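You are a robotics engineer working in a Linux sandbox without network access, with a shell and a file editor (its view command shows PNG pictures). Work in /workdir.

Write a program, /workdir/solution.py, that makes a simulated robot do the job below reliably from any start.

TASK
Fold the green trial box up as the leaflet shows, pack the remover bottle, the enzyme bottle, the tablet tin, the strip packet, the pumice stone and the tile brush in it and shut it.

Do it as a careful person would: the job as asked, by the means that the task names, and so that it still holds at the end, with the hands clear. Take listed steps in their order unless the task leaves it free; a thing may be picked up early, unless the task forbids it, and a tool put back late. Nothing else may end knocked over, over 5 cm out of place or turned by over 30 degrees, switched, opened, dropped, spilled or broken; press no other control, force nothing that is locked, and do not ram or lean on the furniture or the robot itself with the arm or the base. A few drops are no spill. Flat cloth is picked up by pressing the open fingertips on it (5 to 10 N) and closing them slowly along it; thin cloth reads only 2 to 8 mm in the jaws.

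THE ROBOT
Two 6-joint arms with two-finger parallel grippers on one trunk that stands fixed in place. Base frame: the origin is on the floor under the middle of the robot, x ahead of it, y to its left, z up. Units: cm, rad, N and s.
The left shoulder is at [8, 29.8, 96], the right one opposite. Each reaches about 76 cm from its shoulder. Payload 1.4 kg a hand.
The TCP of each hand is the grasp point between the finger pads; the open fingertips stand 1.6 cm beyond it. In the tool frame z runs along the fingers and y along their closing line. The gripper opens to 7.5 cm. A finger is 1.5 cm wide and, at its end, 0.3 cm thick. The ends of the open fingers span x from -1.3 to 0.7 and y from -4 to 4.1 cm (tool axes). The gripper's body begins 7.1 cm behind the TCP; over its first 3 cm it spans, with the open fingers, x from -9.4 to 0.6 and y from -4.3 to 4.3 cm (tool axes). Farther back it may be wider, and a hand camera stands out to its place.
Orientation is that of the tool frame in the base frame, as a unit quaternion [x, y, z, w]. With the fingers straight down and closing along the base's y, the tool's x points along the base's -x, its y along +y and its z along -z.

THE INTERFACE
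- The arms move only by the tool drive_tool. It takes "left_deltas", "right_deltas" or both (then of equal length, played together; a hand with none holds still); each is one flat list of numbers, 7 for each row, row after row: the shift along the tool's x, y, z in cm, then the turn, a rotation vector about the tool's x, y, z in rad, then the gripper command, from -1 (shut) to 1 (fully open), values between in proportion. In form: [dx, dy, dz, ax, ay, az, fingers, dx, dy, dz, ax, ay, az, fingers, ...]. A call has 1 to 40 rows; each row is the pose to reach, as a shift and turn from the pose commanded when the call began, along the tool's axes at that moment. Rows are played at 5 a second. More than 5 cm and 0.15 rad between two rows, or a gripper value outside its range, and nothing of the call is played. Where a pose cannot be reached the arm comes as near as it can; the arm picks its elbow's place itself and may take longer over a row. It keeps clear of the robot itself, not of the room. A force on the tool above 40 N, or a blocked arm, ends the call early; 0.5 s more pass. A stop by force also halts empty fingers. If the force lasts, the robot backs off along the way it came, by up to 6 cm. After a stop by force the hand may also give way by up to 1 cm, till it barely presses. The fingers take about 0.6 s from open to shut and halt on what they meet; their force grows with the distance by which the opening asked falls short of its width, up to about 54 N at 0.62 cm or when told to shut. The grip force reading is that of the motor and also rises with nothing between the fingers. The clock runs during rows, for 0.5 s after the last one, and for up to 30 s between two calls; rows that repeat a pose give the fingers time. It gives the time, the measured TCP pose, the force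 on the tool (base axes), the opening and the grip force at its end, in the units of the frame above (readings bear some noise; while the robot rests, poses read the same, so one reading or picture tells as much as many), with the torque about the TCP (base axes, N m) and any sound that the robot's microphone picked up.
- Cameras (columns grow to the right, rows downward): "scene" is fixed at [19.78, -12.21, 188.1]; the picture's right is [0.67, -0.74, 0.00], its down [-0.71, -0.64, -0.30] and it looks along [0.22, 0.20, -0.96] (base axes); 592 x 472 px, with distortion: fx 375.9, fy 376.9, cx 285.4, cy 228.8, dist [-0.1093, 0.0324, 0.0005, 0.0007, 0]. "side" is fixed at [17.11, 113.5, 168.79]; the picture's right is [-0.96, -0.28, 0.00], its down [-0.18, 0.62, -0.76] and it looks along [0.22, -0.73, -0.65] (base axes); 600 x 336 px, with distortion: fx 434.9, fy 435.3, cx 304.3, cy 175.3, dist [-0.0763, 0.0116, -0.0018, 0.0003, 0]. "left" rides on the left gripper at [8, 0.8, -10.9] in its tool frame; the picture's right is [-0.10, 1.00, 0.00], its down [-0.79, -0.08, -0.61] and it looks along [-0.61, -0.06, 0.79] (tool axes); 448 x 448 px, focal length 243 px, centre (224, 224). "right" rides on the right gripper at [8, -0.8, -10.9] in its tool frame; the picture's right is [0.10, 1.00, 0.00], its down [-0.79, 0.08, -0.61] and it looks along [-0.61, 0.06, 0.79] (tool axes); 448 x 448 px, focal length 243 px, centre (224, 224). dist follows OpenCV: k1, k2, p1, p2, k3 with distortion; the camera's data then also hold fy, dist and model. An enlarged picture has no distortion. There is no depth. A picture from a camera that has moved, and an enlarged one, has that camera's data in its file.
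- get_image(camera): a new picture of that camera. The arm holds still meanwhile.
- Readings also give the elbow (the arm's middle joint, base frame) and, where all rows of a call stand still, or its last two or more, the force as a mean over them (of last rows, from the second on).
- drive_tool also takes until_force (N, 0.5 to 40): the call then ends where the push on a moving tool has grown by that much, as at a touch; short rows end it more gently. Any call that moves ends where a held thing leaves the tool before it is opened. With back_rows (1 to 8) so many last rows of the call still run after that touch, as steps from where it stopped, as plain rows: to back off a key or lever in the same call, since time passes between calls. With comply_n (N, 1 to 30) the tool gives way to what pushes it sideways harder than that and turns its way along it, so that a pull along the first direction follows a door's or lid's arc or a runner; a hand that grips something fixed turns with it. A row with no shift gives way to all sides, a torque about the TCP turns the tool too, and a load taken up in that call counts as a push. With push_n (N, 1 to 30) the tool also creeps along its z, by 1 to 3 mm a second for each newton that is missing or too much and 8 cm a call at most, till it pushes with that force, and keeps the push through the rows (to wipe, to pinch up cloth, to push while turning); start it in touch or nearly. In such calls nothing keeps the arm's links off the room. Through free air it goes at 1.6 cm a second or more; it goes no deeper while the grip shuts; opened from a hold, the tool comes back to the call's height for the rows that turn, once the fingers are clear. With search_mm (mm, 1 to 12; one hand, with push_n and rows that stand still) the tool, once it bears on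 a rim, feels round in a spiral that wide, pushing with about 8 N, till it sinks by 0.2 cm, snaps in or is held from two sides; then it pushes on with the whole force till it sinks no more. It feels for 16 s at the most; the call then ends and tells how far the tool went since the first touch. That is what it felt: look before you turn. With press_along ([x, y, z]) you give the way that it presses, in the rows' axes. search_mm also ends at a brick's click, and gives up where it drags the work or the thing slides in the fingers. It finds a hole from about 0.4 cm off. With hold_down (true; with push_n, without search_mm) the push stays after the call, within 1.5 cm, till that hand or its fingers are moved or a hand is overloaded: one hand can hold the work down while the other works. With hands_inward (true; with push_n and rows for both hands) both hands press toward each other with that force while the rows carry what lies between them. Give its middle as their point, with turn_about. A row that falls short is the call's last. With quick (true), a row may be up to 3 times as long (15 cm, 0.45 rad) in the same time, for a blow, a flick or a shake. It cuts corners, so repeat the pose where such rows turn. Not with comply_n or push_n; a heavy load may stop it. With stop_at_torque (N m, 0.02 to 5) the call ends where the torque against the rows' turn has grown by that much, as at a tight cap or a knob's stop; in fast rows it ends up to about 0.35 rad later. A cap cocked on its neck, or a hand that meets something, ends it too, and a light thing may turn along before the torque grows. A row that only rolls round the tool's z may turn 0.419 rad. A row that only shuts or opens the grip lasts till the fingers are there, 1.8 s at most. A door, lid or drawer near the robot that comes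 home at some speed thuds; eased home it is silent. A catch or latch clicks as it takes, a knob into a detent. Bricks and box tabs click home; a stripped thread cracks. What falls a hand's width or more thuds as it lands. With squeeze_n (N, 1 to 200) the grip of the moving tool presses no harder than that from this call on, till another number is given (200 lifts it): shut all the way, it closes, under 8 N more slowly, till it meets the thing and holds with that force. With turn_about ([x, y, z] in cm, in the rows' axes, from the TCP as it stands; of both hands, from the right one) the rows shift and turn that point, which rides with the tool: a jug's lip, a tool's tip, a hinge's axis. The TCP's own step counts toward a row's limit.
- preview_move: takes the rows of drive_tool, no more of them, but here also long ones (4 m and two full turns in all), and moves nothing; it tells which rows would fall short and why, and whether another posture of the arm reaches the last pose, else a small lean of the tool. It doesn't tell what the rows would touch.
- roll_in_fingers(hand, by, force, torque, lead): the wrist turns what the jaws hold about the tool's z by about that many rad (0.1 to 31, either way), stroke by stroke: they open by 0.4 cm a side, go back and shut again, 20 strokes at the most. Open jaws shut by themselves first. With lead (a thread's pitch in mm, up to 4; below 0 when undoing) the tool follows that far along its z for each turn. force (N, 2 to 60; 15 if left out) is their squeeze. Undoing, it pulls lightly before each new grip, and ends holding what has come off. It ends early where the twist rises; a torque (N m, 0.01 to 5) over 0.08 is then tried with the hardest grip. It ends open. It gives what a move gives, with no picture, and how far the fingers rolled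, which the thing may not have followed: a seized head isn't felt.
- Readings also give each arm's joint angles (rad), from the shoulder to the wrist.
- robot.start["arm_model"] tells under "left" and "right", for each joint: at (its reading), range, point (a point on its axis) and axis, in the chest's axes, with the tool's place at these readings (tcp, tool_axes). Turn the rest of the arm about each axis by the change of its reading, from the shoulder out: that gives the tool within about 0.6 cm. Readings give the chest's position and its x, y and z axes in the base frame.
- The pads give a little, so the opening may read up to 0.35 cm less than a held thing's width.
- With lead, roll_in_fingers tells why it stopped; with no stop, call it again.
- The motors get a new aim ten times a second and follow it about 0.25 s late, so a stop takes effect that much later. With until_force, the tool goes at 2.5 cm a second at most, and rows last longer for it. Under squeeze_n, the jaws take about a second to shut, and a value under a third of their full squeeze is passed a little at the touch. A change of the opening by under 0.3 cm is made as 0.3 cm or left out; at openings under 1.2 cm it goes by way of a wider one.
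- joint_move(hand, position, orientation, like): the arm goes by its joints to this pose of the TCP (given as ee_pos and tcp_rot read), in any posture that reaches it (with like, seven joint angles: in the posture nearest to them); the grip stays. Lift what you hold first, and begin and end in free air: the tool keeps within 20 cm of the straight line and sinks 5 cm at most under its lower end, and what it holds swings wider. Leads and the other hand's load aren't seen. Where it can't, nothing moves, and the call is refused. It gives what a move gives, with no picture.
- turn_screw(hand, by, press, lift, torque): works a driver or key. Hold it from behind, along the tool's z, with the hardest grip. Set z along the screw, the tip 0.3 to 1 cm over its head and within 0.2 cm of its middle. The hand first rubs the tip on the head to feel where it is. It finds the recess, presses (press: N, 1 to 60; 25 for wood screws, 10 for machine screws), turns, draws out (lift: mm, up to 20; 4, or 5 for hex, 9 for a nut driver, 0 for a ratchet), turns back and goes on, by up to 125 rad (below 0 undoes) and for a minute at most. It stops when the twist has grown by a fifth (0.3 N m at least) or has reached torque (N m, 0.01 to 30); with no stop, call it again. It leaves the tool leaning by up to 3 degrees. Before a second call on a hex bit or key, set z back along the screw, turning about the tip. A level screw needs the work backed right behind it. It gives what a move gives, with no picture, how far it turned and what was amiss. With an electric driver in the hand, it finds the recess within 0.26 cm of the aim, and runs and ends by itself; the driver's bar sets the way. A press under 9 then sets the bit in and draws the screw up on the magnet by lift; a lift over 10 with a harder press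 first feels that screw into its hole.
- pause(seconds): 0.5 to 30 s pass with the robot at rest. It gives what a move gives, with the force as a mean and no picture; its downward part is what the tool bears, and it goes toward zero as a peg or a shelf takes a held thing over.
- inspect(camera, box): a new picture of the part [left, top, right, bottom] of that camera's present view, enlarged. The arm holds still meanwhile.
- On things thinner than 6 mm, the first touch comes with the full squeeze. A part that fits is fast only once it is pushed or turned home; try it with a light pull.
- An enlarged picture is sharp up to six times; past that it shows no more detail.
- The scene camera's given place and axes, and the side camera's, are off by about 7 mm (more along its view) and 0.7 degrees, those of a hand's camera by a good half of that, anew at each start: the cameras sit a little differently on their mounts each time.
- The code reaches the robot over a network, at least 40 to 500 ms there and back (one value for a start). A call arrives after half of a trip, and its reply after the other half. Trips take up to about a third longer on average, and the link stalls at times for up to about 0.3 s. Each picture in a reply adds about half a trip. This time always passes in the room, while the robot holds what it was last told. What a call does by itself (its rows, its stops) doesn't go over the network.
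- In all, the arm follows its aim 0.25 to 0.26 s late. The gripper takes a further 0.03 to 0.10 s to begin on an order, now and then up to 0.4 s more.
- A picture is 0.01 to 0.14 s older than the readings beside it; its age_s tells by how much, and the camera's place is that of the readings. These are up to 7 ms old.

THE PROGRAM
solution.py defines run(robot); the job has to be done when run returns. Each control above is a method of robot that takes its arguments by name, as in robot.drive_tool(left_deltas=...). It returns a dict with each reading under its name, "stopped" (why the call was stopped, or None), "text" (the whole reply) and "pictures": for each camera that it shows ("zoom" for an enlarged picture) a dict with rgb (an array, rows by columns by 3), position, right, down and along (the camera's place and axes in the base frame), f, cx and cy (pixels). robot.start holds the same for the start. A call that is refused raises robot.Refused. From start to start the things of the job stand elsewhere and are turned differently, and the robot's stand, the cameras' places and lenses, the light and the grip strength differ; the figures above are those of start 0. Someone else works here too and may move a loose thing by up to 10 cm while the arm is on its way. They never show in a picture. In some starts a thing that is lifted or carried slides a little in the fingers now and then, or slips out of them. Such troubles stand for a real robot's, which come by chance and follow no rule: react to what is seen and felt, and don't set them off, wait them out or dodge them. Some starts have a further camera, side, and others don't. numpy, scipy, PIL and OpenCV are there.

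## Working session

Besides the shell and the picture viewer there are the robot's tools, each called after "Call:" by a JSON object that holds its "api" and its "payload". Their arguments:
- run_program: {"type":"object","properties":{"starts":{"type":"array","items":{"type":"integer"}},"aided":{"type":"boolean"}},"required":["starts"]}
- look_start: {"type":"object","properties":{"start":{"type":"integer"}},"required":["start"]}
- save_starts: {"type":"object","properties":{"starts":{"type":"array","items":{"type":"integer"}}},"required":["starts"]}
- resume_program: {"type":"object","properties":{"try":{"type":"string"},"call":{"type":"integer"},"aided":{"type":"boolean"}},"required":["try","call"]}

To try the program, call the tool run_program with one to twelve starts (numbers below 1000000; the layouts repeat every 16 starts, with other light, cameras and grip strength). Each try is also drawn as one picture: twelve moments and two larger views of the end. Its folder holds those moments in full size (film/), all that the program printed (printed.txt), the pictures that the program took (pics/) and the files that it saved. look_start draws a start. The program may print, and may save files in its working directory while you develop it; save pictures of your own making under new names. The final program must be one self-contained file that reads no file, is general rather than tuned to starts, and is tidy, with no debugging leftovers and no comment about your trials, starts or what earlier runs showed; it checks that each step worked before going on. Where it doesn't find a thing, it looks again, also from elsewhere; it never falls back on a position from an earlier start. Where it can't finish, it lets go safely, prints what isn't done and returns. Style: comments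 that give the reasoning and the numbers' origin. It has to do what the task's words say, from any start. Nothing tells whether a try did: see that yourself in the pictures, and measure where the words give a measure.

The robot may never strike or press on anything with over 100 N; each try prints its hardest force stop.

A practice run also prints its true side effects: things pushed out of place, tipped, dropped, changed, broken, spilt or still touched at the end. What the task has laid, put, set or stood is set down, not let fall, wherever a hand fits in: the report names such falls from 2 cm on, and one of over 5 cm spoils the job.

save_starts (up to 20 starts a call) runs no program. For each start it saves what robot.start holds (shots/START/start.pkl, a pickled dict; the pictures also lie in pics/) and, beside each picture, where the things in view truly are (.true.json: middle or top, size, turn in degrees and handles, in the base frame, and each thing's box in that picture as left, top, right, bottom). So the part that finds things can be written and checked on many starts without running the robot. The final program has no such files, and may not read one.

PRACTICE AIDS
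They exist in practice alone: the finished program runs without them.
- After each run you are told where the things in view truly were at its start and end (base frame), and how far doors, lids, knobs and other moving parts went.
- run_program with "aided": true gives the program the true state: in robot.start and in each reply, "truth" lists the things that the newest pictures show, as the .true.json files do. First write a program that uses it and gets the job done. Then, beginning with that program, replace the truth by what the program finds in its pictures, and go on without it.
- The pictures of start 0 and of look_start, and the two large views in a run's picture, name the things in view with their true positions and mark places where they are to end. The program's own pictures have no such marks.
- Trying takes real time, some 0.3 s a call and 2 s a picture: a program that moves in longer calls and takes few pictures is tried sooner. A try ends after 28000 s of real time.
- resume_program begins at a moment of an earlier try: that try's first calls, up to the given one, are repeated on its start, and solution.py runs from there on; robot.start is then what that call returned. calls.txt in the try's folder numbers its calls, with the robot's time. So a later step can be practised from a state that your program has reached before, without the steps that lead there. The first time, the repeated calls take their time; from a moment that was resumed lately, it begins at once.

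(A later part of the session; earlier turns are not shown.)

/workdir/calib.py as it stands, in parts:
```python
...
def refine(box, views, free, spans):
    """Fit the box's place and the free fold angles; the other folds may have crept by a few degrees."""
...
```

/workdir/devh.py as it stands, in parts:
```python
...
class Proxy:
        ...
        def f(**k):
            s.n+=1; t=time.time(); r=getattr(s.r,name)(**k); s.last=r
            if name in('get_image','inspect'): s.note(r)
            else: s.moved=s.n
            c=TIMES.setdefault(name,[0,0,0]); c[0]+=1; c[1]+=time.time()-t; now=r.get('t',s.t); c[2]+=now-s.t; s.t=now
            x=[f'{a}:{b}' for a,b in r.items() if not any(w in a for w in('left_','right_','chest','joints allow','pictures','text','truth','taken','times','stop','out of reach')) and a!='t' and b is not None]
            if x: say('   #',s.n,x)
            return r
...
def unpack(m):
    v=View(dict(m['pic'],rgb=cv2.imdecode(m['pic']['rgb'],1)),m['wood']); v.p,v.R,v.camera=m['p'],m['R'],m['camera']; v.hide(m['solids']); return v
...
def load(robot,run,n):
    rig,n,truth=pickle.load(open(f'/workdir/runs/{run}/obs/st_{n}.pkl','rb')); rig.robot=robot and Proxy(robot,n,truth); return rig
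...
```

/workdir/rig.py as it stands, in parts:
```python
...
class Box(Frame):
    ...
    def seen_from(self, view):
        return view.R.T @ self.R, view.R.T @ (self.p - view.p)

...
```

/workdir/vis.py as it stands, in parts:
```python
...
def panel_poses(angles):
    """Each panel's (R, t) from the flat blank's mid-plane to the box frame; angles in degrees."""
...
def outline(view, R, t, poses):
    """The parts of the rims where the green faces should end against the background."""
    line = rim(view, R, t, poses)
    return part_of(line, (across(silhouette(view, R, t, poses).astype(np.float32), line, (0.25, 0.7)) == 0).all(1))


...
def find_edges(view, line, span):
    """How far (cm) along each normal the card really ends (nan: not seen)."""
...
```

View /workdir/v/ov.png

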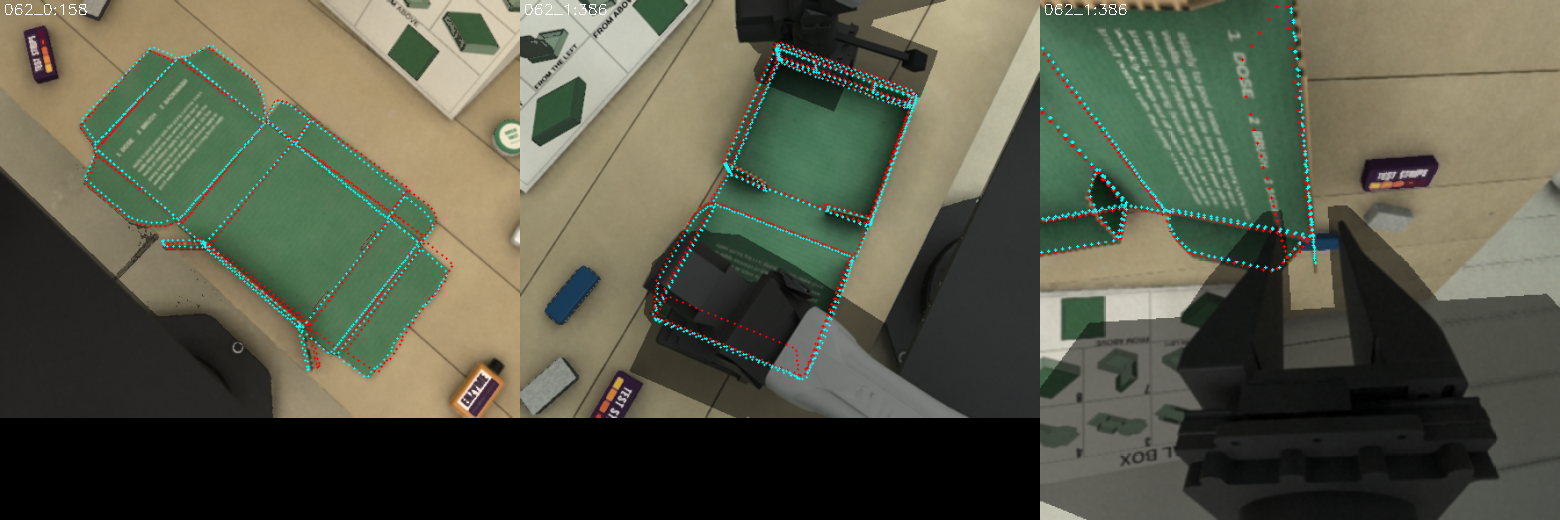

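```bash
cd /workdir && cat > /tmp/dbg.py <<'E'
import sys,os,glob; os.chdir('/tmp'); sys.path.insert(0,'/workdir')
from devh import *
d=pickle.load(open('/workdir/runs/062_start0/obs/158.pkl','rb')); v=unpack(d['views'][0]); A={**d['angles'],'far':0,'far front ear':0}
b=Box(*d['true'],A)
im=np.nan_to_num(v.card,nan=0)*100+128; im=cv2.cvtColor(im.astype(np.uint8),cv2.COLOR_GRAY2BGR)
line=outline(v,*b.seen_from(v),panel_poses(A)); off=find_edges(v,line,2)
for p,n,s,o in zip(line.px,line.normal,line.scale,off):
    cv2.circle(im,tuple(p.round().astype(int)),1,(255,255,0) if np.isfinite(o) else (0,0,255),-1)
    if np.isfinite(o): cv2.line(im,tuple(p.round().astype(int)),tuple((p+n*s*o).round().astype(int)),(0,160,255))
cv2.imwrite('/workdir/v/m.png',im)
for spans in ((2,),(2,1.2),(2,1.2,1.2,.7,.5)):
    b=Box(*d['true'],A); f=refine(b,[v],(),spans); print(spans,b.p[:2]-d['true'][:2],np.degrees(b.yaw-d['true'][2]).round(2),f.share,np.degrees(f.x[3:]))
E
python3 /tmp/dbg.py
```

```text
(2,) [ 0.28 -0.24] 1.27 0.919047619047619 [ -0.27  91.14 -38.72 -38.09]
(2, 1.2) [ 0.24 -0.24] 1.49 0.8959276018099548 [ -0.17  91.72 -38.3  -38.11]
(2, 1.2, 1.2, 0.7, 0.5) [ 0.02 -0.25] 1.16 0.7489711934156379 [  0.13  91.81 -38.1  -38.2 ]
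```

```bash
cd /workdir; wc -l *.py
```

```text
    34 an.py
    37 body.py
    22 cal.py
    39 cal2.py
    36 cal3.py
   221 calib.py
   131 core.py
   103 dev.py
   110 devh.py
    42 dry.py
     9 ed.py
   351 fold.py
    11 fr.py
    15 geo.py
   131 job.py
    43 kin.py
   215 lid.py
    13 mont.py
    20 ol.py
    17 ov.py
   207 pack.py
    14 rect.py
   501 rig.py
    22 solution.py
    10 st.py
    94 things.py
    17 top.py
    19 tr.py
   256 vis.py
  2740 total
```

```bash
cd /workdir; cat core.py rig.py
```

```text
import re
from collections import namedtuple
from contextlib import suppress
from copy import copy
from itertools import product

import cv2
import numpy as np
from scipy.spatial import cKDTree
from scipy.spatial.distance import cdist
from scipy.spatial.transform import Rotation

HANDS = ("left", "right")
TABLE = 74.0
U, V, UP = np.eye(3)
rad = np.radians


LOG = [lambda *a: None, lambda *a: None]


def log(*a):
    LOG[0](*a)


def peek(*a):
    return LOG[1](*a)


class Trouble(Exception):
    """A step could not be done."""


def unit(v):
    v = np.array(v, float)
    return v / np.linalg.norm(v)


def wrap(angle):
    return (angle + np.pi) % (2 * np.pi) - np.pi


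def turn(axis, angle):
    """Rotation matrix about a unit axis (angle in rad)."""
    return rotmat(np.multiply(axis, angle))


def rotvec(R):
    return cv2.Rodrigues(np.ascontiguousarray(R))[0].ravel()


def rotmat(v):
    return cv2.Rodrigues(np.array(v, float))[0]


def cross(a, b):
    return a[..., [1, 2, 0]] * b[..., [2, 0, 1]] - a[..., [2, 0, 1]] * b[..., [1, 2, 0]]


def frame(z, y):
    """Tool orientation with the fingers along z, closing as nearly as possible along y."""
    z = unit(z)
    y = np.array(y, float)
    y = unit(y - z * (y @ z))
    return np.column_stack([cross(y, z), y, z])


JOINTS = [0, 1, 3, 4, 5, 6]
STIFFNESS = np.array([80, 80, 80, 10, 10, 10.0])
UPRIGHT = np.array([0, 0, 1, 1, 1, 0]) * np.pi / 2
TIP = 1.3


class Arm:
    def __init__(self, model, chest):
        self.at = np.array(model["at"])[JOINTS]
        self.limits = np.array(model["range"])[JOINTS]
        self.points = np.array(model["point"])[JOINTS] + chest
        self.axes = np.array([unit(model["axis"][j]) for j in JOINTS])
        self.tcp = np.array(model["tcp"]) + chest
        self.tool = Rotation.from_matrix(np.array(model["tool_axes"]).T).as_matrix()
        p, self.down, points, axes = self.chain(UPRIGHT)
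        self.senses = np.sign((axes * [UP, V, V, V, U, UP]).sum(1))
        wrist = np.r_[points[5][:2], points[4][2]]
        self.wrist = self.down.T @ (wrist - p)
        self.links = np.diff([complex(x, z) for x, _, z in (*points[:4], wrist)])

    def chain(self, q):
        R, t, points, axes = np.eye(3), np.zeros(3), [], []
        for point, axis, angle in zip(self.points, self.axes, q - self.at):
            points.append(R @ point + t)
            axes.append(R @ axis)
            r = turn(axis, angle)
            t, R = t + R @ (point - r @ point), R @ r
        return R @ self.tcp + t, R @ self.tool, np.array(points), np.array(axes)

    def inverse(self, p, R):
        """Joint angles for a pose, elbow up (None: too far)."""
        x, y, z = p + R @ self.wrist - self.points[0]
        yaw = np.arctan2(y, x)
        M = turn(UP, -yaw) @ R @ self.down.T
        pitch, roll, spin = np.arctan2(M[0, 2], M[2, 2]), -np.arcsin(np.clip(M[1, 2], -1, 1)), np.arctan2(M[1, 0], M[1, 1])
        shoulder, upper, fore, last = self.links
        span = complex(np.hypot(x, y), z) - shoulder - last * np.exp(-1j * pitch)
        bend = (abs(span) ** 2 - abs(upper) ** 2 - abs(fore) ** 2) / (2 * abs(upper) * abs(fore))
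        if abs(bend) > 1:
            return None
        elbow = np.angle(fore / upper) + np.arccos(bend)
        lift = np.angle((upper + fore * np.exp(-1j * elbow)) / span)
        return wrap(UPRIGHT + self.senses * [yaw, lift, elbow, pitch - lift - elbow, roll, spin])


HAND_SPHERES = np.array([(*p, 2.2) for p in np.linspace((8.85, 0, -12), (1.06, 0, -10.5), 4)]
                        + [(x, y, -6.3, 1.85) for x in (-8.85, -4.5, -0.2) for y in (-5.3, 0, 5.3)]
                        + [(-4.4, 0, z, 3.95) for z in (-11, -14, -17)])
FINGER_SPHERES = np.array([(-0.1, 0.15, 0.7, 0.7), (-0.4, 0.4, -1, 1), (-0.5, 0.9, -3, 1.2), (-3.3, 0.7, -3, 1.2)])
PLATE = np.array([-20, -42.1, 79.8]), np.array([15.7, 42.1, 85.0])


def spheres(chain, width):
    p, R, points, _ = chain
    fingers = FINGER_SPHERES + [0, width / 2, 0, 0]
    hand = np.vstack([fingers, fingers * [1, -1, 1, 1], HAND_SPHERES])
    t = np.linspace(0, 1, 7)[:, None]
    centres = np.vstack([hand[:, :3] @ R.T + p, points[4] + t[::3] * (points[3] - points[4]), points[3] + t * (points[2] - points[3])])
    return centres, np.r_[hand[:, 3], [3.95] * 3, [5.55] * 7]


def plate_gap(centres, radii):
    d = np.maximum(PLATE[0] - centres, centres - PLATE[1])
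    return (np.linalg.norm(np.maximum(d, 0), axis=1) - radii).min()
from vis import *

NO_FORCE = np.zeros(6)
PARK = np.array([-0.8, 0.1, 1.6, 1.3, 1.57, 0.0])


Body = namedtuple("Body", "centres aimed radii slack")
Choice = namedtuple("Choice", "result score margin swept")
NO_CHOICE = Choice(None, -99, -99, None)
ARM_GAP = 1.2
BALL = np.array([5.5 * unit(d) for d in product((-1, 0, 1), repeat=3) if any(d)])


def mutual_gap(a, b):
    return (np.minimum(cdist(a.centres, b.centres), cdist(a.aimed, b.aimed)) - a.radii[:, None] - b.radii).min()


class Hand(Arm):
    def __init__(self, name, start):
        super().__init__(start["arm_model"][name], np.array(start["chest position"]))
        self.name = name
        self.side = 1 if name == "left" else -1
        self.lag_middle = np.array([0, -2, -3, 1, 0, 0]) / 1000
        self.lag_half = np.array([5.5, 27, 16, 11, 13, 13]) / 1000
        self.backlash = np.array([3, 1, 0.5, 1, 2, 1.5]) / 1000
        self.way = np.zeros(6)
        self.q = np.array(start[name + "_joint angles"])[JOINTS]
        self.goal, self.sent = self.q.copy(), self.q.copy()
        self.opening = self.width = start[name + "_width"]
        self.force, self.felt = NO_FORCE, np.zeros(3)
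        self.set_error(np.zeros(18))
        eye, axes = pose_of(start["pictures"][name])
        R = Rotation.from_quat(start[name + "_tcp_rot"]).as_matrix()
        self.mount = R.T @ (eye - start[name + "_ee_pos"]), R.T @ axes
        self.load, self.astray = None, False

    def set_error(self, x):
        self.error = np.array(x)
        self.base_turn, self.camera_turn = rotmat(x[6:9]), rotmat(x[15:18])
        self.base_shift = self.points[0] - self.base_turn @ self.points[0] + x[9:12]

    def true_chain(self, q):
        p, R, points, axes = self.chain(q + self.error[:6])
        B = self.base_turn
        return B @ p + self.base_shift, B @ R, points @ B.T + self.base_shift, axes @ B.T

    def pose(self, q):
        return self.true_chain(q)[:2]

    def ik(self, p, R):
        q = self.inverse(self.base_turn.T @ (p - self.base_shift), self.base_turn.T @ R)
        return None if q is None else q - self.error[:6]

    def links_now(self):
        return self.q - self.way * self.backlash

    def now(self):
        return self.pose(self.links_now())

    def camera(self, q):
        p, R = self.pose(q)
        return p + R @ (self.mount[0] + self.error[12:15]), R @ self.mount[1] @ self.camera_turn

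    def push(self, q, load):
        """How far the joints' aims must lie beyond q for the tool to exert this force (N) and moment about the TCP (N cm)."""
        if not load.any():
            return 0.0
        p, _, points, axes = self.true_chain(q)
        return (cross(axes, p - points) @ load[:3] + axes @ load[3:]) / 100 / STIFFNESS

    def hardness(self, q):
        """Upright stiffness at the TCP (N/cm): the higher, the more the joints' friction upsets a light touch."""
        p, _, points, axes = self.true_chain(q)
        J = cross(axes, p - points).T
        return np.linalg.inv(J / (100 * STIFFNESS) @ J.T)[2, 2]

    def body(self, q, width, force=NO_FORCE):
        """The arm's spheres where they truly are, and where the controller takes its aim to be."""
        aim = q + self.push(q, force)
        chain = self.chain(aim)
        (centres, radii), (aimed, _) = spheres(self.true_chain(q), width), spheres(chain, width)
        stretch = np.abs(self.links[1:3]).sum() - np.linalg.norm(cross(chain[2][3] - chain[2][1], chain[3][1]))
        stops = min(np.minimum(a - self.limits[:, 0], self.limits[:, 1] - a).min() for a in (q, aim)) - 0.03
        return Body(centres, aimed, radii, min(20 * stops, 2 * stretch - 0.5, plate_gap(aimed, radii) - 0.9, plate_gap(centres, radii) + 0.3))

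    def body_now(self):
        return self.body(self.goal, self.opening, self.force)

    def solids(self, whole=True):
        """Convex solids that enclose the fingers and the rest of the hand, and those for the links."""
        p, R, points, _ = self.true_chain(self.links_now())
        half = self.width / 2
        finger = np.array([(x, half + y, z) for xs, ys, z in (((-1.2, 1), (-0.3, 0.6), 1.9), ((-6.5, 1), (-0.3, 2.2), -3), ((-9, 1), (-0.3, 3), -7)) for x in xs for y in ys])
        parts = [finger, finger * [1, -1, 1], list(product((-9.8, 1.2), (-7, 7), (-5, -9)))]
        if whole:
            parts += [list(product((-8.6, 0), (-4.2, 4.2), (-9, -20))), list(product((0, 11), (-2.2, 2.2), (-8.5, -14)))]
        return [np.array(part) @ R.T + p for part in parts] + [np.vstack([a + BALL, b + BALL]) for a, b in zip(points[:4], points[1:5]) if whole]


class Frame:
    """Axes that lie on the table."""

    def __init__(self, x=0.0, y=0.0, yaw=0.0):
        self.place(x, y, yaw)

    def place(self, x, y, yaw):
        self.p, self.yaw, self.R = np.array([x, y, TABLE]), yaw, turn(UP, yaw)

    def at(self, *place):
        return self.p + self.R @ np.array(place, float)

    def local(self, points):
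        return (points - self.p) @ self.R


def apart(a, b):
    """How far (cm) two places of the box lie apart at its walls."""
    return np.linalg.norm(a.p - b.p) + 15 * abs(wrap(a.yaw - b.yaw))


def panel_cloud(outline, spacing=0.9):
    polygon = np.array(outline, np.float32)
    lo, hi = polygon.min(0), polygon.max(0)
    grid = [(u, v) for u in np.linspace(lo[0], hi[0], int((hi[0] - lo[0]) / spacing) + 2)
            for v in np.linspace(lo[1], hi[1], int((hi[1] - lo[1]) / spacing) + 2)]
    return np.array([(u, v, 0) for u, v in grid if cv2.pointPolygonTest(polygon, (float(u), float(v)), True) > -0.2])


PANEL_CLOUDS = {name: panel_cloud(panel[3]) for name, panel in PANELS.items()}


class Box(Frame):
    def __init__(self, x, y, yaw, angles={}):
        super().__init__(x, y, yaw)
        self.angles = dict(angles)

    def seen_from(self, view):
        return view.R.T @ self.R, view.R.T @ (self.p - view.p)

    def plates(self):
        """The panels' corners in the box frame."""
        return [corners @ R.T + t for corners, (R, t) in zip(CORNERS, panel_poses(self.angles).values())]

    def cloud(self, names=PANELS):
        poses = panel_poses(self.angles)
        return np.vstack([PANEL_CLOUDS[n] @ poses[n][0].T + poses[n][1] for n in names]) @ self.R.T + self.p


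class To:
    """A waypoint: where a point of the tool is to be, the tool's orientation, its opening and the force it exerts."""

    def __init__(self, hand, place, R, point, width, force, rows):
        self.hand, self.place, self.R, self.point = hand, place, R, point
        self.width, self.force, self.rows = width, np.r_[force, cross(R @ point, force)], rows

    def joints(self):
        return self.hand.ik(self.place - self.R @ self.point, self.R)


def leaning(azimuth, tilt, spin):
    """Tool orientation with the hand leaning tilt degrees toward azimuth; spin 0 puts the camera on that side too."""
    return turn(UP, rad(azimuth)) @ turn(V, rad(tilt)) @ turn(UP, rad(spin)) @ frame(-UP, -V)


def tip_corners(width):
    return np.array([(x, s * (width / 2 + t), TIP) for x in (-0.85, 0.65) for t in (0, 0.3) for s in (1, -1)])


def lowest(R, width):
    """The fingertip's corner that is nearest the table, in the tool frame."""
    C = tip_corners(width)
    return C[np.argmin(C @ R[2])]


class Finger:
    """A point of a hand, steered in a frame on the table."""

    def __init__(self, hand, frame, R, width=0.0, point=None):
        self.hand, self.frame, self.R, self.width = hand, frame, R, width
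        self.point = lowest(R, width) if point is None else np.array(point, float)
        self.level, self.trim = 0.0, np.zeros(3)

    def to(self, place, force=(0, 0, 0), rows=1, R=None, width=None, point=None):
        F = self.frame
        return To(self.hand, F.at(*(place + self.trim)) + self.level * UP, F.R @ (self.R if R is None else R),
                  self.point if point is None else np.array(point, float), self.width if width is None else width,
                  F.R @ np.array(force, float), rows)

    def where(self, point=None):
        p, R = self.hand.now()
        return self.frame.local(p + R @ (self.point if point is None else point)) - self.level * UP


class Cloud:
    def __init__(self, *parts):
        self.tree = cKDTree(np.vstack([*parts, [0, 0, -1000]]))

    def gap(self, centres, radii):
        return (self.tree.query(centres, distance_upper_bound=12)[0] - radii).min()


def subdivided(rows):
    """The rows with others put between them, so that no step passes the drive's limits of 5 cm and 0.15 rad."""
    fine = {hand: [(hand.sent, hand.opening, hand.goal, hand.way, hand.force)] for hand in rows}
    for step in zip(*rows.values()):
        parts = 1
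        for hand, row in zip(rows, step):
            (p0, R0), (p1, R1) = hand.chain(fine[hand][-1][0])[:2], hand.chain(row[0])[:2]
            parts = max(parts, int(max(np.linalg.norm(p1 - p0) / 4.6, np.linalg.norm(rotvec(R0.T @ R1)) / 0.14)) + 1)
        for hand, row in zip(rows, step):
            last = fine[hand][-1]
            fine[hand] += [tuple(a + (b - a) * i / parts for a, b in zip(last, row)) for i in range(1, parts + 1)]
    return {hand: r[1:] for hand, r in fine.items()}


class Rig:
    def __init__(self, robot):
        self.robot = robot
        self.hands = {h: Hand(h, robot.start) for h in HANDS}
        self.left, self.right = self.hands["left"], self.hands["right"]
        self.left.other, self.right.other = self.right, self.left
        self.fixed = {c: View(p) for c, p in robot.start["pictures"].items() if c not in HANDS}
        self.box, self.holder, self.edge, self.clicks = None, None, None, 0
        self.obstacles, self.items, self.wood = {}, {}, {}

    def read(self, reply):
        self.reply = reply
        self.clicks += str(reply.get("heard")).count("click")
        for h, hand in self.hands.items():
            hand.q = np.array(reply[h + "_joint angles"])[JOINTS]
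            hand.width = reply[h + "_width"]
            hand.felt = np.array(reply.get(h + "_mean force", reply[h + "_wrist_force"]))

    def pause(self, seconds):
        self.read(self.robot.pause(seconds=seconds))

    def play(self, paths, rest=2, dither=0, period=1, **options):
        """paths: hand -> rows of (joint angles, opening, force)."""
        count = max(map(len, paths.values())) + rest
        rows = {}
        for hand, path in paths.items():
            last, way, rows[hand] = hand.links_now(), hand.way, []
            for k, (q, width, force) in enumerate(path + [path[-1]] * (count - len(path))):
                way = np.clip(way + (q - last) / 0.002, -1, 1)
                shake = dither * (-1) ** (k // period) * (k < count - 1) * np.array([1, 1, -1, 1, 1, 1])
                sent = q + hand.lag_middle + (shake if dither else way) * hand.lag_half + way * hand.backlash + hand.push(q, force)
                rows[hand].append((np.clip(sent, hand.limits[:, 0] + 0.005, hand.limits[:, 1] - 0.005), width, q, way, force))
                last = q
        while rows[hand]:
            rows = self.send(subdivided(rows), options)

    def send(self, rows, options):
        """Play as many of the rows as one call takes; returns those that are left."""
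        deltas = {}
        for hand, r in rows.items():
            p0, R0 = hand.chain(hand.sent)[:2]
            flat = []
            for row in r[:40]:
                p, R = hand.chain(row[0])[:2]
                flat += [*(R0.T @ (p - p0)), *rotvec(R0.T @ R), np.clip(row[1] / 3.75 - 1, -1, 1)]
            deltas[hand.name + "_deltas"] = [float(x) for x in flat]
        reply = self.robot.drive_tool(**deltas, **options)
        self.read(reply)
        stopped, row = reply["stopped"], re.search(r"row (\d+)", reply["stopped"] or "")
        played = int(row[1]) if row else 40
        for hand, r in rows.items():
            hand.sent, hand.opening, hand.goal, hand.way, hand.force = r[:played][-1]
        left = {hand: r[played:] for hand, r in rows.items()}
        short = [f"{k}: {v}" for k, v in reply.items() if "out of reach" in k]
        if stopped or short:
            log("STOP", stopped, short, [(h.name, h.felt, round(mutual_gap(h.body_now(), h.other.body_now()), 1), round(h.body_now().slack, 1)) for h in self.hands.values()])
        if stopped:
            # A stop sets the commanded poses of both hands to the measured ones.
            count = max(map(len, left.values())) + 1
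            for hand in self.hands.values():
                rest = [(hand.sent, hand.opening, hand.goal, hand.way, hand.force)] + left.get(hand, [])
                left[hand] = rest + rest[-1:] * (count - len(rest))
                hand.sent, hand.goal, hand.force, hand.astray = hand.q.copy(), hand.q.copy(), NO_FORCE, True
            # Card that gives way between the fingers is taken for a thing that has dropped out of them.
            if "left the tool" not in stopped or any(hand.load is not None for hand in rows):
                raise Trouble(stopped)
        for hand in rows:
            hand.astray |= any(line.startswith(hand.name) for line in short)
        if any(float(cm) > 1.5 for line in short for cm in re.findall(r"short by ([\d.]+) cm", line)):
            raise Trouble("a pose was out of reach")
        return left

    def line(self, hand, waypoints, speed):
        (p, R), width, force, point, rows = hand.pose(hand.goal), hand.opening, hand.force, waypoints[0].point, []
        place = p + R @ point
        for w in waypoints:
            spin = rotvec(R.T @ w.R)
            n = max(w.rows, int(np.ceil(max(np.linalg.norm(w.place - place), 12 * np.linalg.norm(spin)) / (speed / 5) - 1e-6)))
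            for t in np.arange(1, n + 1) / n:
                r = R @ rotmat(t * spin)
                q = hand.ik(place + t * (w.place - place) - r @ (point + t * (w.point - point)), r)
                if q is None or (q < hand.limits[:, 0] - 0.05).any() or (q > hand.limits[:, 1] + 0.05).any():
                    raise Trouble(f"the {hand.name} arm can't reach {np.round(w.place, 1)}")
                rows.append((q, width + t * (w.width - width), force + t * (w.force - force)))
            place, R, width, force, point = w.place, w.R, w.width, w.force, w.point
        return rows

    def move(self, *waypoints, speed=8.0, **options):
        """Straight lines through the waypoints of one or both hands; speed in cm/s."""
        ways = {}
        for w in waypoints:
            ways.setdefault(w.hand, []).append(w)
        self.play({hand: self.line(hand, w, speed) for hand, w in ways.items()}, **options)

    def swing(self, routes, width):
        """Move in joint space through free air; routes: hand -> joint angles to pass through."""
        paths = {}
        for hand, stops in routes.items():
            path, last = paths.setdefault(hand, []), hand.goal
            for q in stops:
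                n = int(np.max(np.abs(q - last) / [.09, .09, .1, .13, .13, .135])) + 1
                steps = np.arange(1, n + 1) / n
                if q is stops[-1]:
                    steps = 1 - (1 - np.arange(1, n + 4) / (n + 3)) ** 1.5
                path += [(last + t * (q - last), width, NO_FORCE) for t in steps]
                last = q
        self.play(paths, rest=2)

    def surroundings(self):
        return Cloud(*self.obstacles.values(), *([self.box.cloud()] if self.box else []))

    def travel(self, hand, q, width=None):
        """Swing to q by the first of several routes that keeps clear of everything."""
        width = hand.opening if width is None else width
        wide = max(width, hand.opening)
        cloud, other = self.surroundings(), hand.other.body_now()

        def gaps(q):
            centres, _, radii, slack = body = hand.body(q, wide)
            if hand.load is not None:
                p, R = hand.pose(q)
                centres, radii = np.vstack([centres, hand.load @ R.T + p]), np.r_[radii, [1.0] * len(hand.load)]
            return np.array([cloud.gap(centres, radii), (centres[:, 2] - radii).min() - TABLE, mutual_gap(body, other) - 1, slack + 1.5])

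        ends = [(end, np.minimum(gaps(end) - 0.3, 2.0)) for end in (hand.goal, q)]

        def shortfall(stops, enough):
            worst = 0.0
            for a, b in zip([hand.goal] + stops, stops):
                for t in np.linspace(0, 1, int(np.abs(b - a).max() / 0.05) + 2)[1:]:
                    at = a + t * (b - a)
                    need = np.minimum(*(least + 5 * np.abs(at - end).max() for end, least in ends))
                    worst = max(worst, (np.minimum(need, 2.0) - gaps(at)).max())
                    if worst > enough:
                        return worst
            return worst

        def lifted(q, height, back):
            p, R = hand.pose(q)
            above = hand.ik(p + height * UP - back * R[:, 2], R)
            return [] if above is None else [np.clip(above, hand.limits[:, 0] + 0.06, hand.limits[:, 1] - 0.06)]

        def routes():
            yield []
            rng = np.random.default_rng(0)
            high = (hand.goal + q) / 2 * [1, 0, 0, 0, 0.5, 1] + [0, 0.05, 1.5, 1.0, 0.785, 0]
            for middle in [[], [high]] + [[high + rng.normal(0, [.4, .2, .3, .4, .3, .3])] for _ in range(25)]:
                for height, back in ((3, 3), (8, 0), (2, 8), (15, 0)):
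                    yield lifted(hand.goal, height, back) + middle + lifted(q, height, back)

        best = 1e9, None
        for via in routes():
            best = min(best, (shortfall(via + [q], best[0]), via + [q]), key=lambda b: b[0])
            if best[0] <= 0:
                break
        log("   travel", hand.name, q, "vias", len(best[1]) - 1, "short", round(best[0], 1))
        if best[0] > 2.0:
            raise Trouble(f"the {hand.name} arm has no free way")
        self.swing({hand: best[1]}, width)
        if (hand.astray or np.abs(hand.q - q).max() > 0.06) and hand.body_now().slack > 1:
            self.realign(hand)

    def realign(self, hand):
        """Rows count from the commanded pose, which a stop leaves unknown: a joint move sets it anew."""
        p, R = hand.chain(hand.sent)[:2]
        self.read(self.robot.joint_move(hand=hand.name, position=p.tolist(), orientation=Rotation.from_matrix(R).as_quat().tolist(),
                                        like=np.insert(hand.sent, 2, 0).tolist()))
        log("realign", 1000 * (hand.q - hand.goal))
        hand.astray = False

    def go(self, waypoint):
        q = waypoint.joints()
        if q is None or waypoint.hand.body(q, waypoint.width).slack < -1:
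            raise Trouble(f"the {waypoint.hand.name} arm can't reach {np.round(waypoint.place, 1)}")
        other = waypoint.hand.other
        if not (self.holder and self.holder.hand is other) and mutual_gap(waypoint.hand.body(q, waypoint.width), other.body_now()) < 6:
            self.park(other)
        self.travel(waypoint.hand, q, waypoint.width)

    def park(self, hand):
        if np.abs(hand.goal - PARK).max() > 0.05:
            self.travel(hand, PARK)

    def back_off(self):
        """After trouble: stop pushing, let go of the card, and draw both hands back along their fingers."""
        hands = sorted(self.hands.values(), key=lambda hand: bool(self.holder) and self.holder.hand is hand)
        self.holder = None
        for hand in hands:
            (p, R), hand.goal, hand.load = hand.now(), hand.links_now(), None
            here = To(hand, p, R, np.zeros(3), max(hand.opening, min(hand.width + 2, 7.5)), np.zeros(3), 4)
            for way in (UP - 6 * R[:, 2], 6 * UP, 2 * UP - 2 * R[:, 2]) if np.abs(hand.goal - PARK).max() > 0.2 else ():
                with suppress(Trouble):
                    self.move(here, To(hand, p + way, R, np.zeros(3), here.width, np.zeros(3), 1), squeeze_n=200)
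                    break
        for hand in hands + hands[:1]:
            with suppress(Trouble):
                self.park(hand)

    def station(self, x, y, yaw, angles={}):
        """A place for the box, given relative to where the arms really stand."""
        postures = [(hand, hand.inverse(np.array([40, 0, 77]), leaning(180, 0, 0))) for hand in self.hands.values()]
        shift = np.mean([hand.pose(q)[0] - hand.chain(q)[0] for hand, q in postures], 0)
        leaflet = self.obstacles["leaflet"]
        foot = leaflet[np.abs(leaflet[:, 1]) < 15, 0].min(initial=99)
        return Box(min(x + shift[0], foot - 15), y + shift[1], rad(yaw), angles)

    def look(self, camera, box=None):
        reply = self.robot.get_image(camera=camera) if box is None else self.robot.inspect(camera=camera, box=[int(b) for b in box])
        self.clicks += str(reply.get("heard")).count("click")
        view = View(next(iter(reply["pictures"].values())), self.wood.get(camera, WOOD))
        view.camera = camera
        if camera in HANDS:
            view.q = self.hands[camera].links_now()
            view.p, view.R = self.hands[camera].camera(view.q)
        else:
            view.p, view.R = self.fixed[camera].p, self.fixed[camera].R
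        view.hide([np.array(list(product(*zip(*PLATE)))), *(solid for hand in self.hands.values() for solid in hand.solids(hand.name != camera))])
        return view

    def zoom(self, camera, points, margin=10):
        whole = self.fixed[camera]
        px = whole.project(points)
        return self.look(camera, [*np.clip(px.min(0) - margin, 0, whole.size - 60), *np.clip(px.max(0) + margin, 60, whole.size)])


class Site:
    """What a step's hands have to keep clear of: the walls may be touched by the fingers only."""

    def __init__(self, obstacles, walls=(), other=None):
        self.obstacles, self.walls, self.other = Cloud(*obstacles), Cloud(*walls), other

    def rate(self, cost, result, waypoints):
        """The least room (cm) that these waypoints leave to stops, plate, table and obstacles, and what that is worth."""
        least, bodies = 9.0, []
        for w in waypoints:
            q = w.joints()
            if q is None:
                return NO_CHOICE
            centres, _, radii, slack = body = w.hand.body(q, w.width, w.force)
            least = min(least, slack, (centres[8:, 2] - radii[8:]).min() - TABLE - 0.3)
            if least > -1.5:
                least = min(least, self.obstacles.gap(centres, radii) - 0.5, self.walls.gap(centres[8:], radii[8:]),
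                            mutual_gap(body, self.other) - ARM_GAP if self.other else 9)
            if least <= -1.5:
                return NO_CHOICE
            bodies.append(body)
        swept = Body(*(np.concatenate(part) for part in list(zip(*bodies))[:3]), least)
        return Choice(result, worth(least) - cost, least, swept)

    def rank(self, options):
        """options: (cost, result, waypoints)."""
        return sorted((c for c in (self.rate(*o) for o in options) if c.result is not None), key=lambda c: -c.score)

    def choose(self, options):
        best = NO_CHOICE
        for option in sorted(options, key=lambda o: o[0]):
            if -option[0] <= best.score:
                break
            best = max(best, self.rate(*option), key=lambda c: c.score)
        return best


def chosen(choice, what):
    log("PLAN", what, round(choice.score, 1), round(choice.margin, 1))
    if choice.result is None:
        raise Trouble(f"the hands find no room to {what}")
    return choice.result


def worth(margin):
    return -2 * max(1.5 - margin, 0) - 8 * max(-margin, 0)


def pair(firsts, seconds, cost=lambda a, b: 0):
    """The best two choices, one of each ranked list, that keep clear of each other."""
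    best = NO_CHOICE
    for a in firsts:
        for b in seconds:
            if a.score + b.score <= best.score:
                break
            score = a.score + b.score - cost(a.result, b.result)
            if score > best.score:
                gap = mutual_gap(a.swept, b.swept) - ARM_GAP
                if gap > -1 and score + worth(gap) > best.score:
                    best = Choice((a.result, b.result), score + worth(gap), min(a.margin, b.margin, gap), None)
    return best
```

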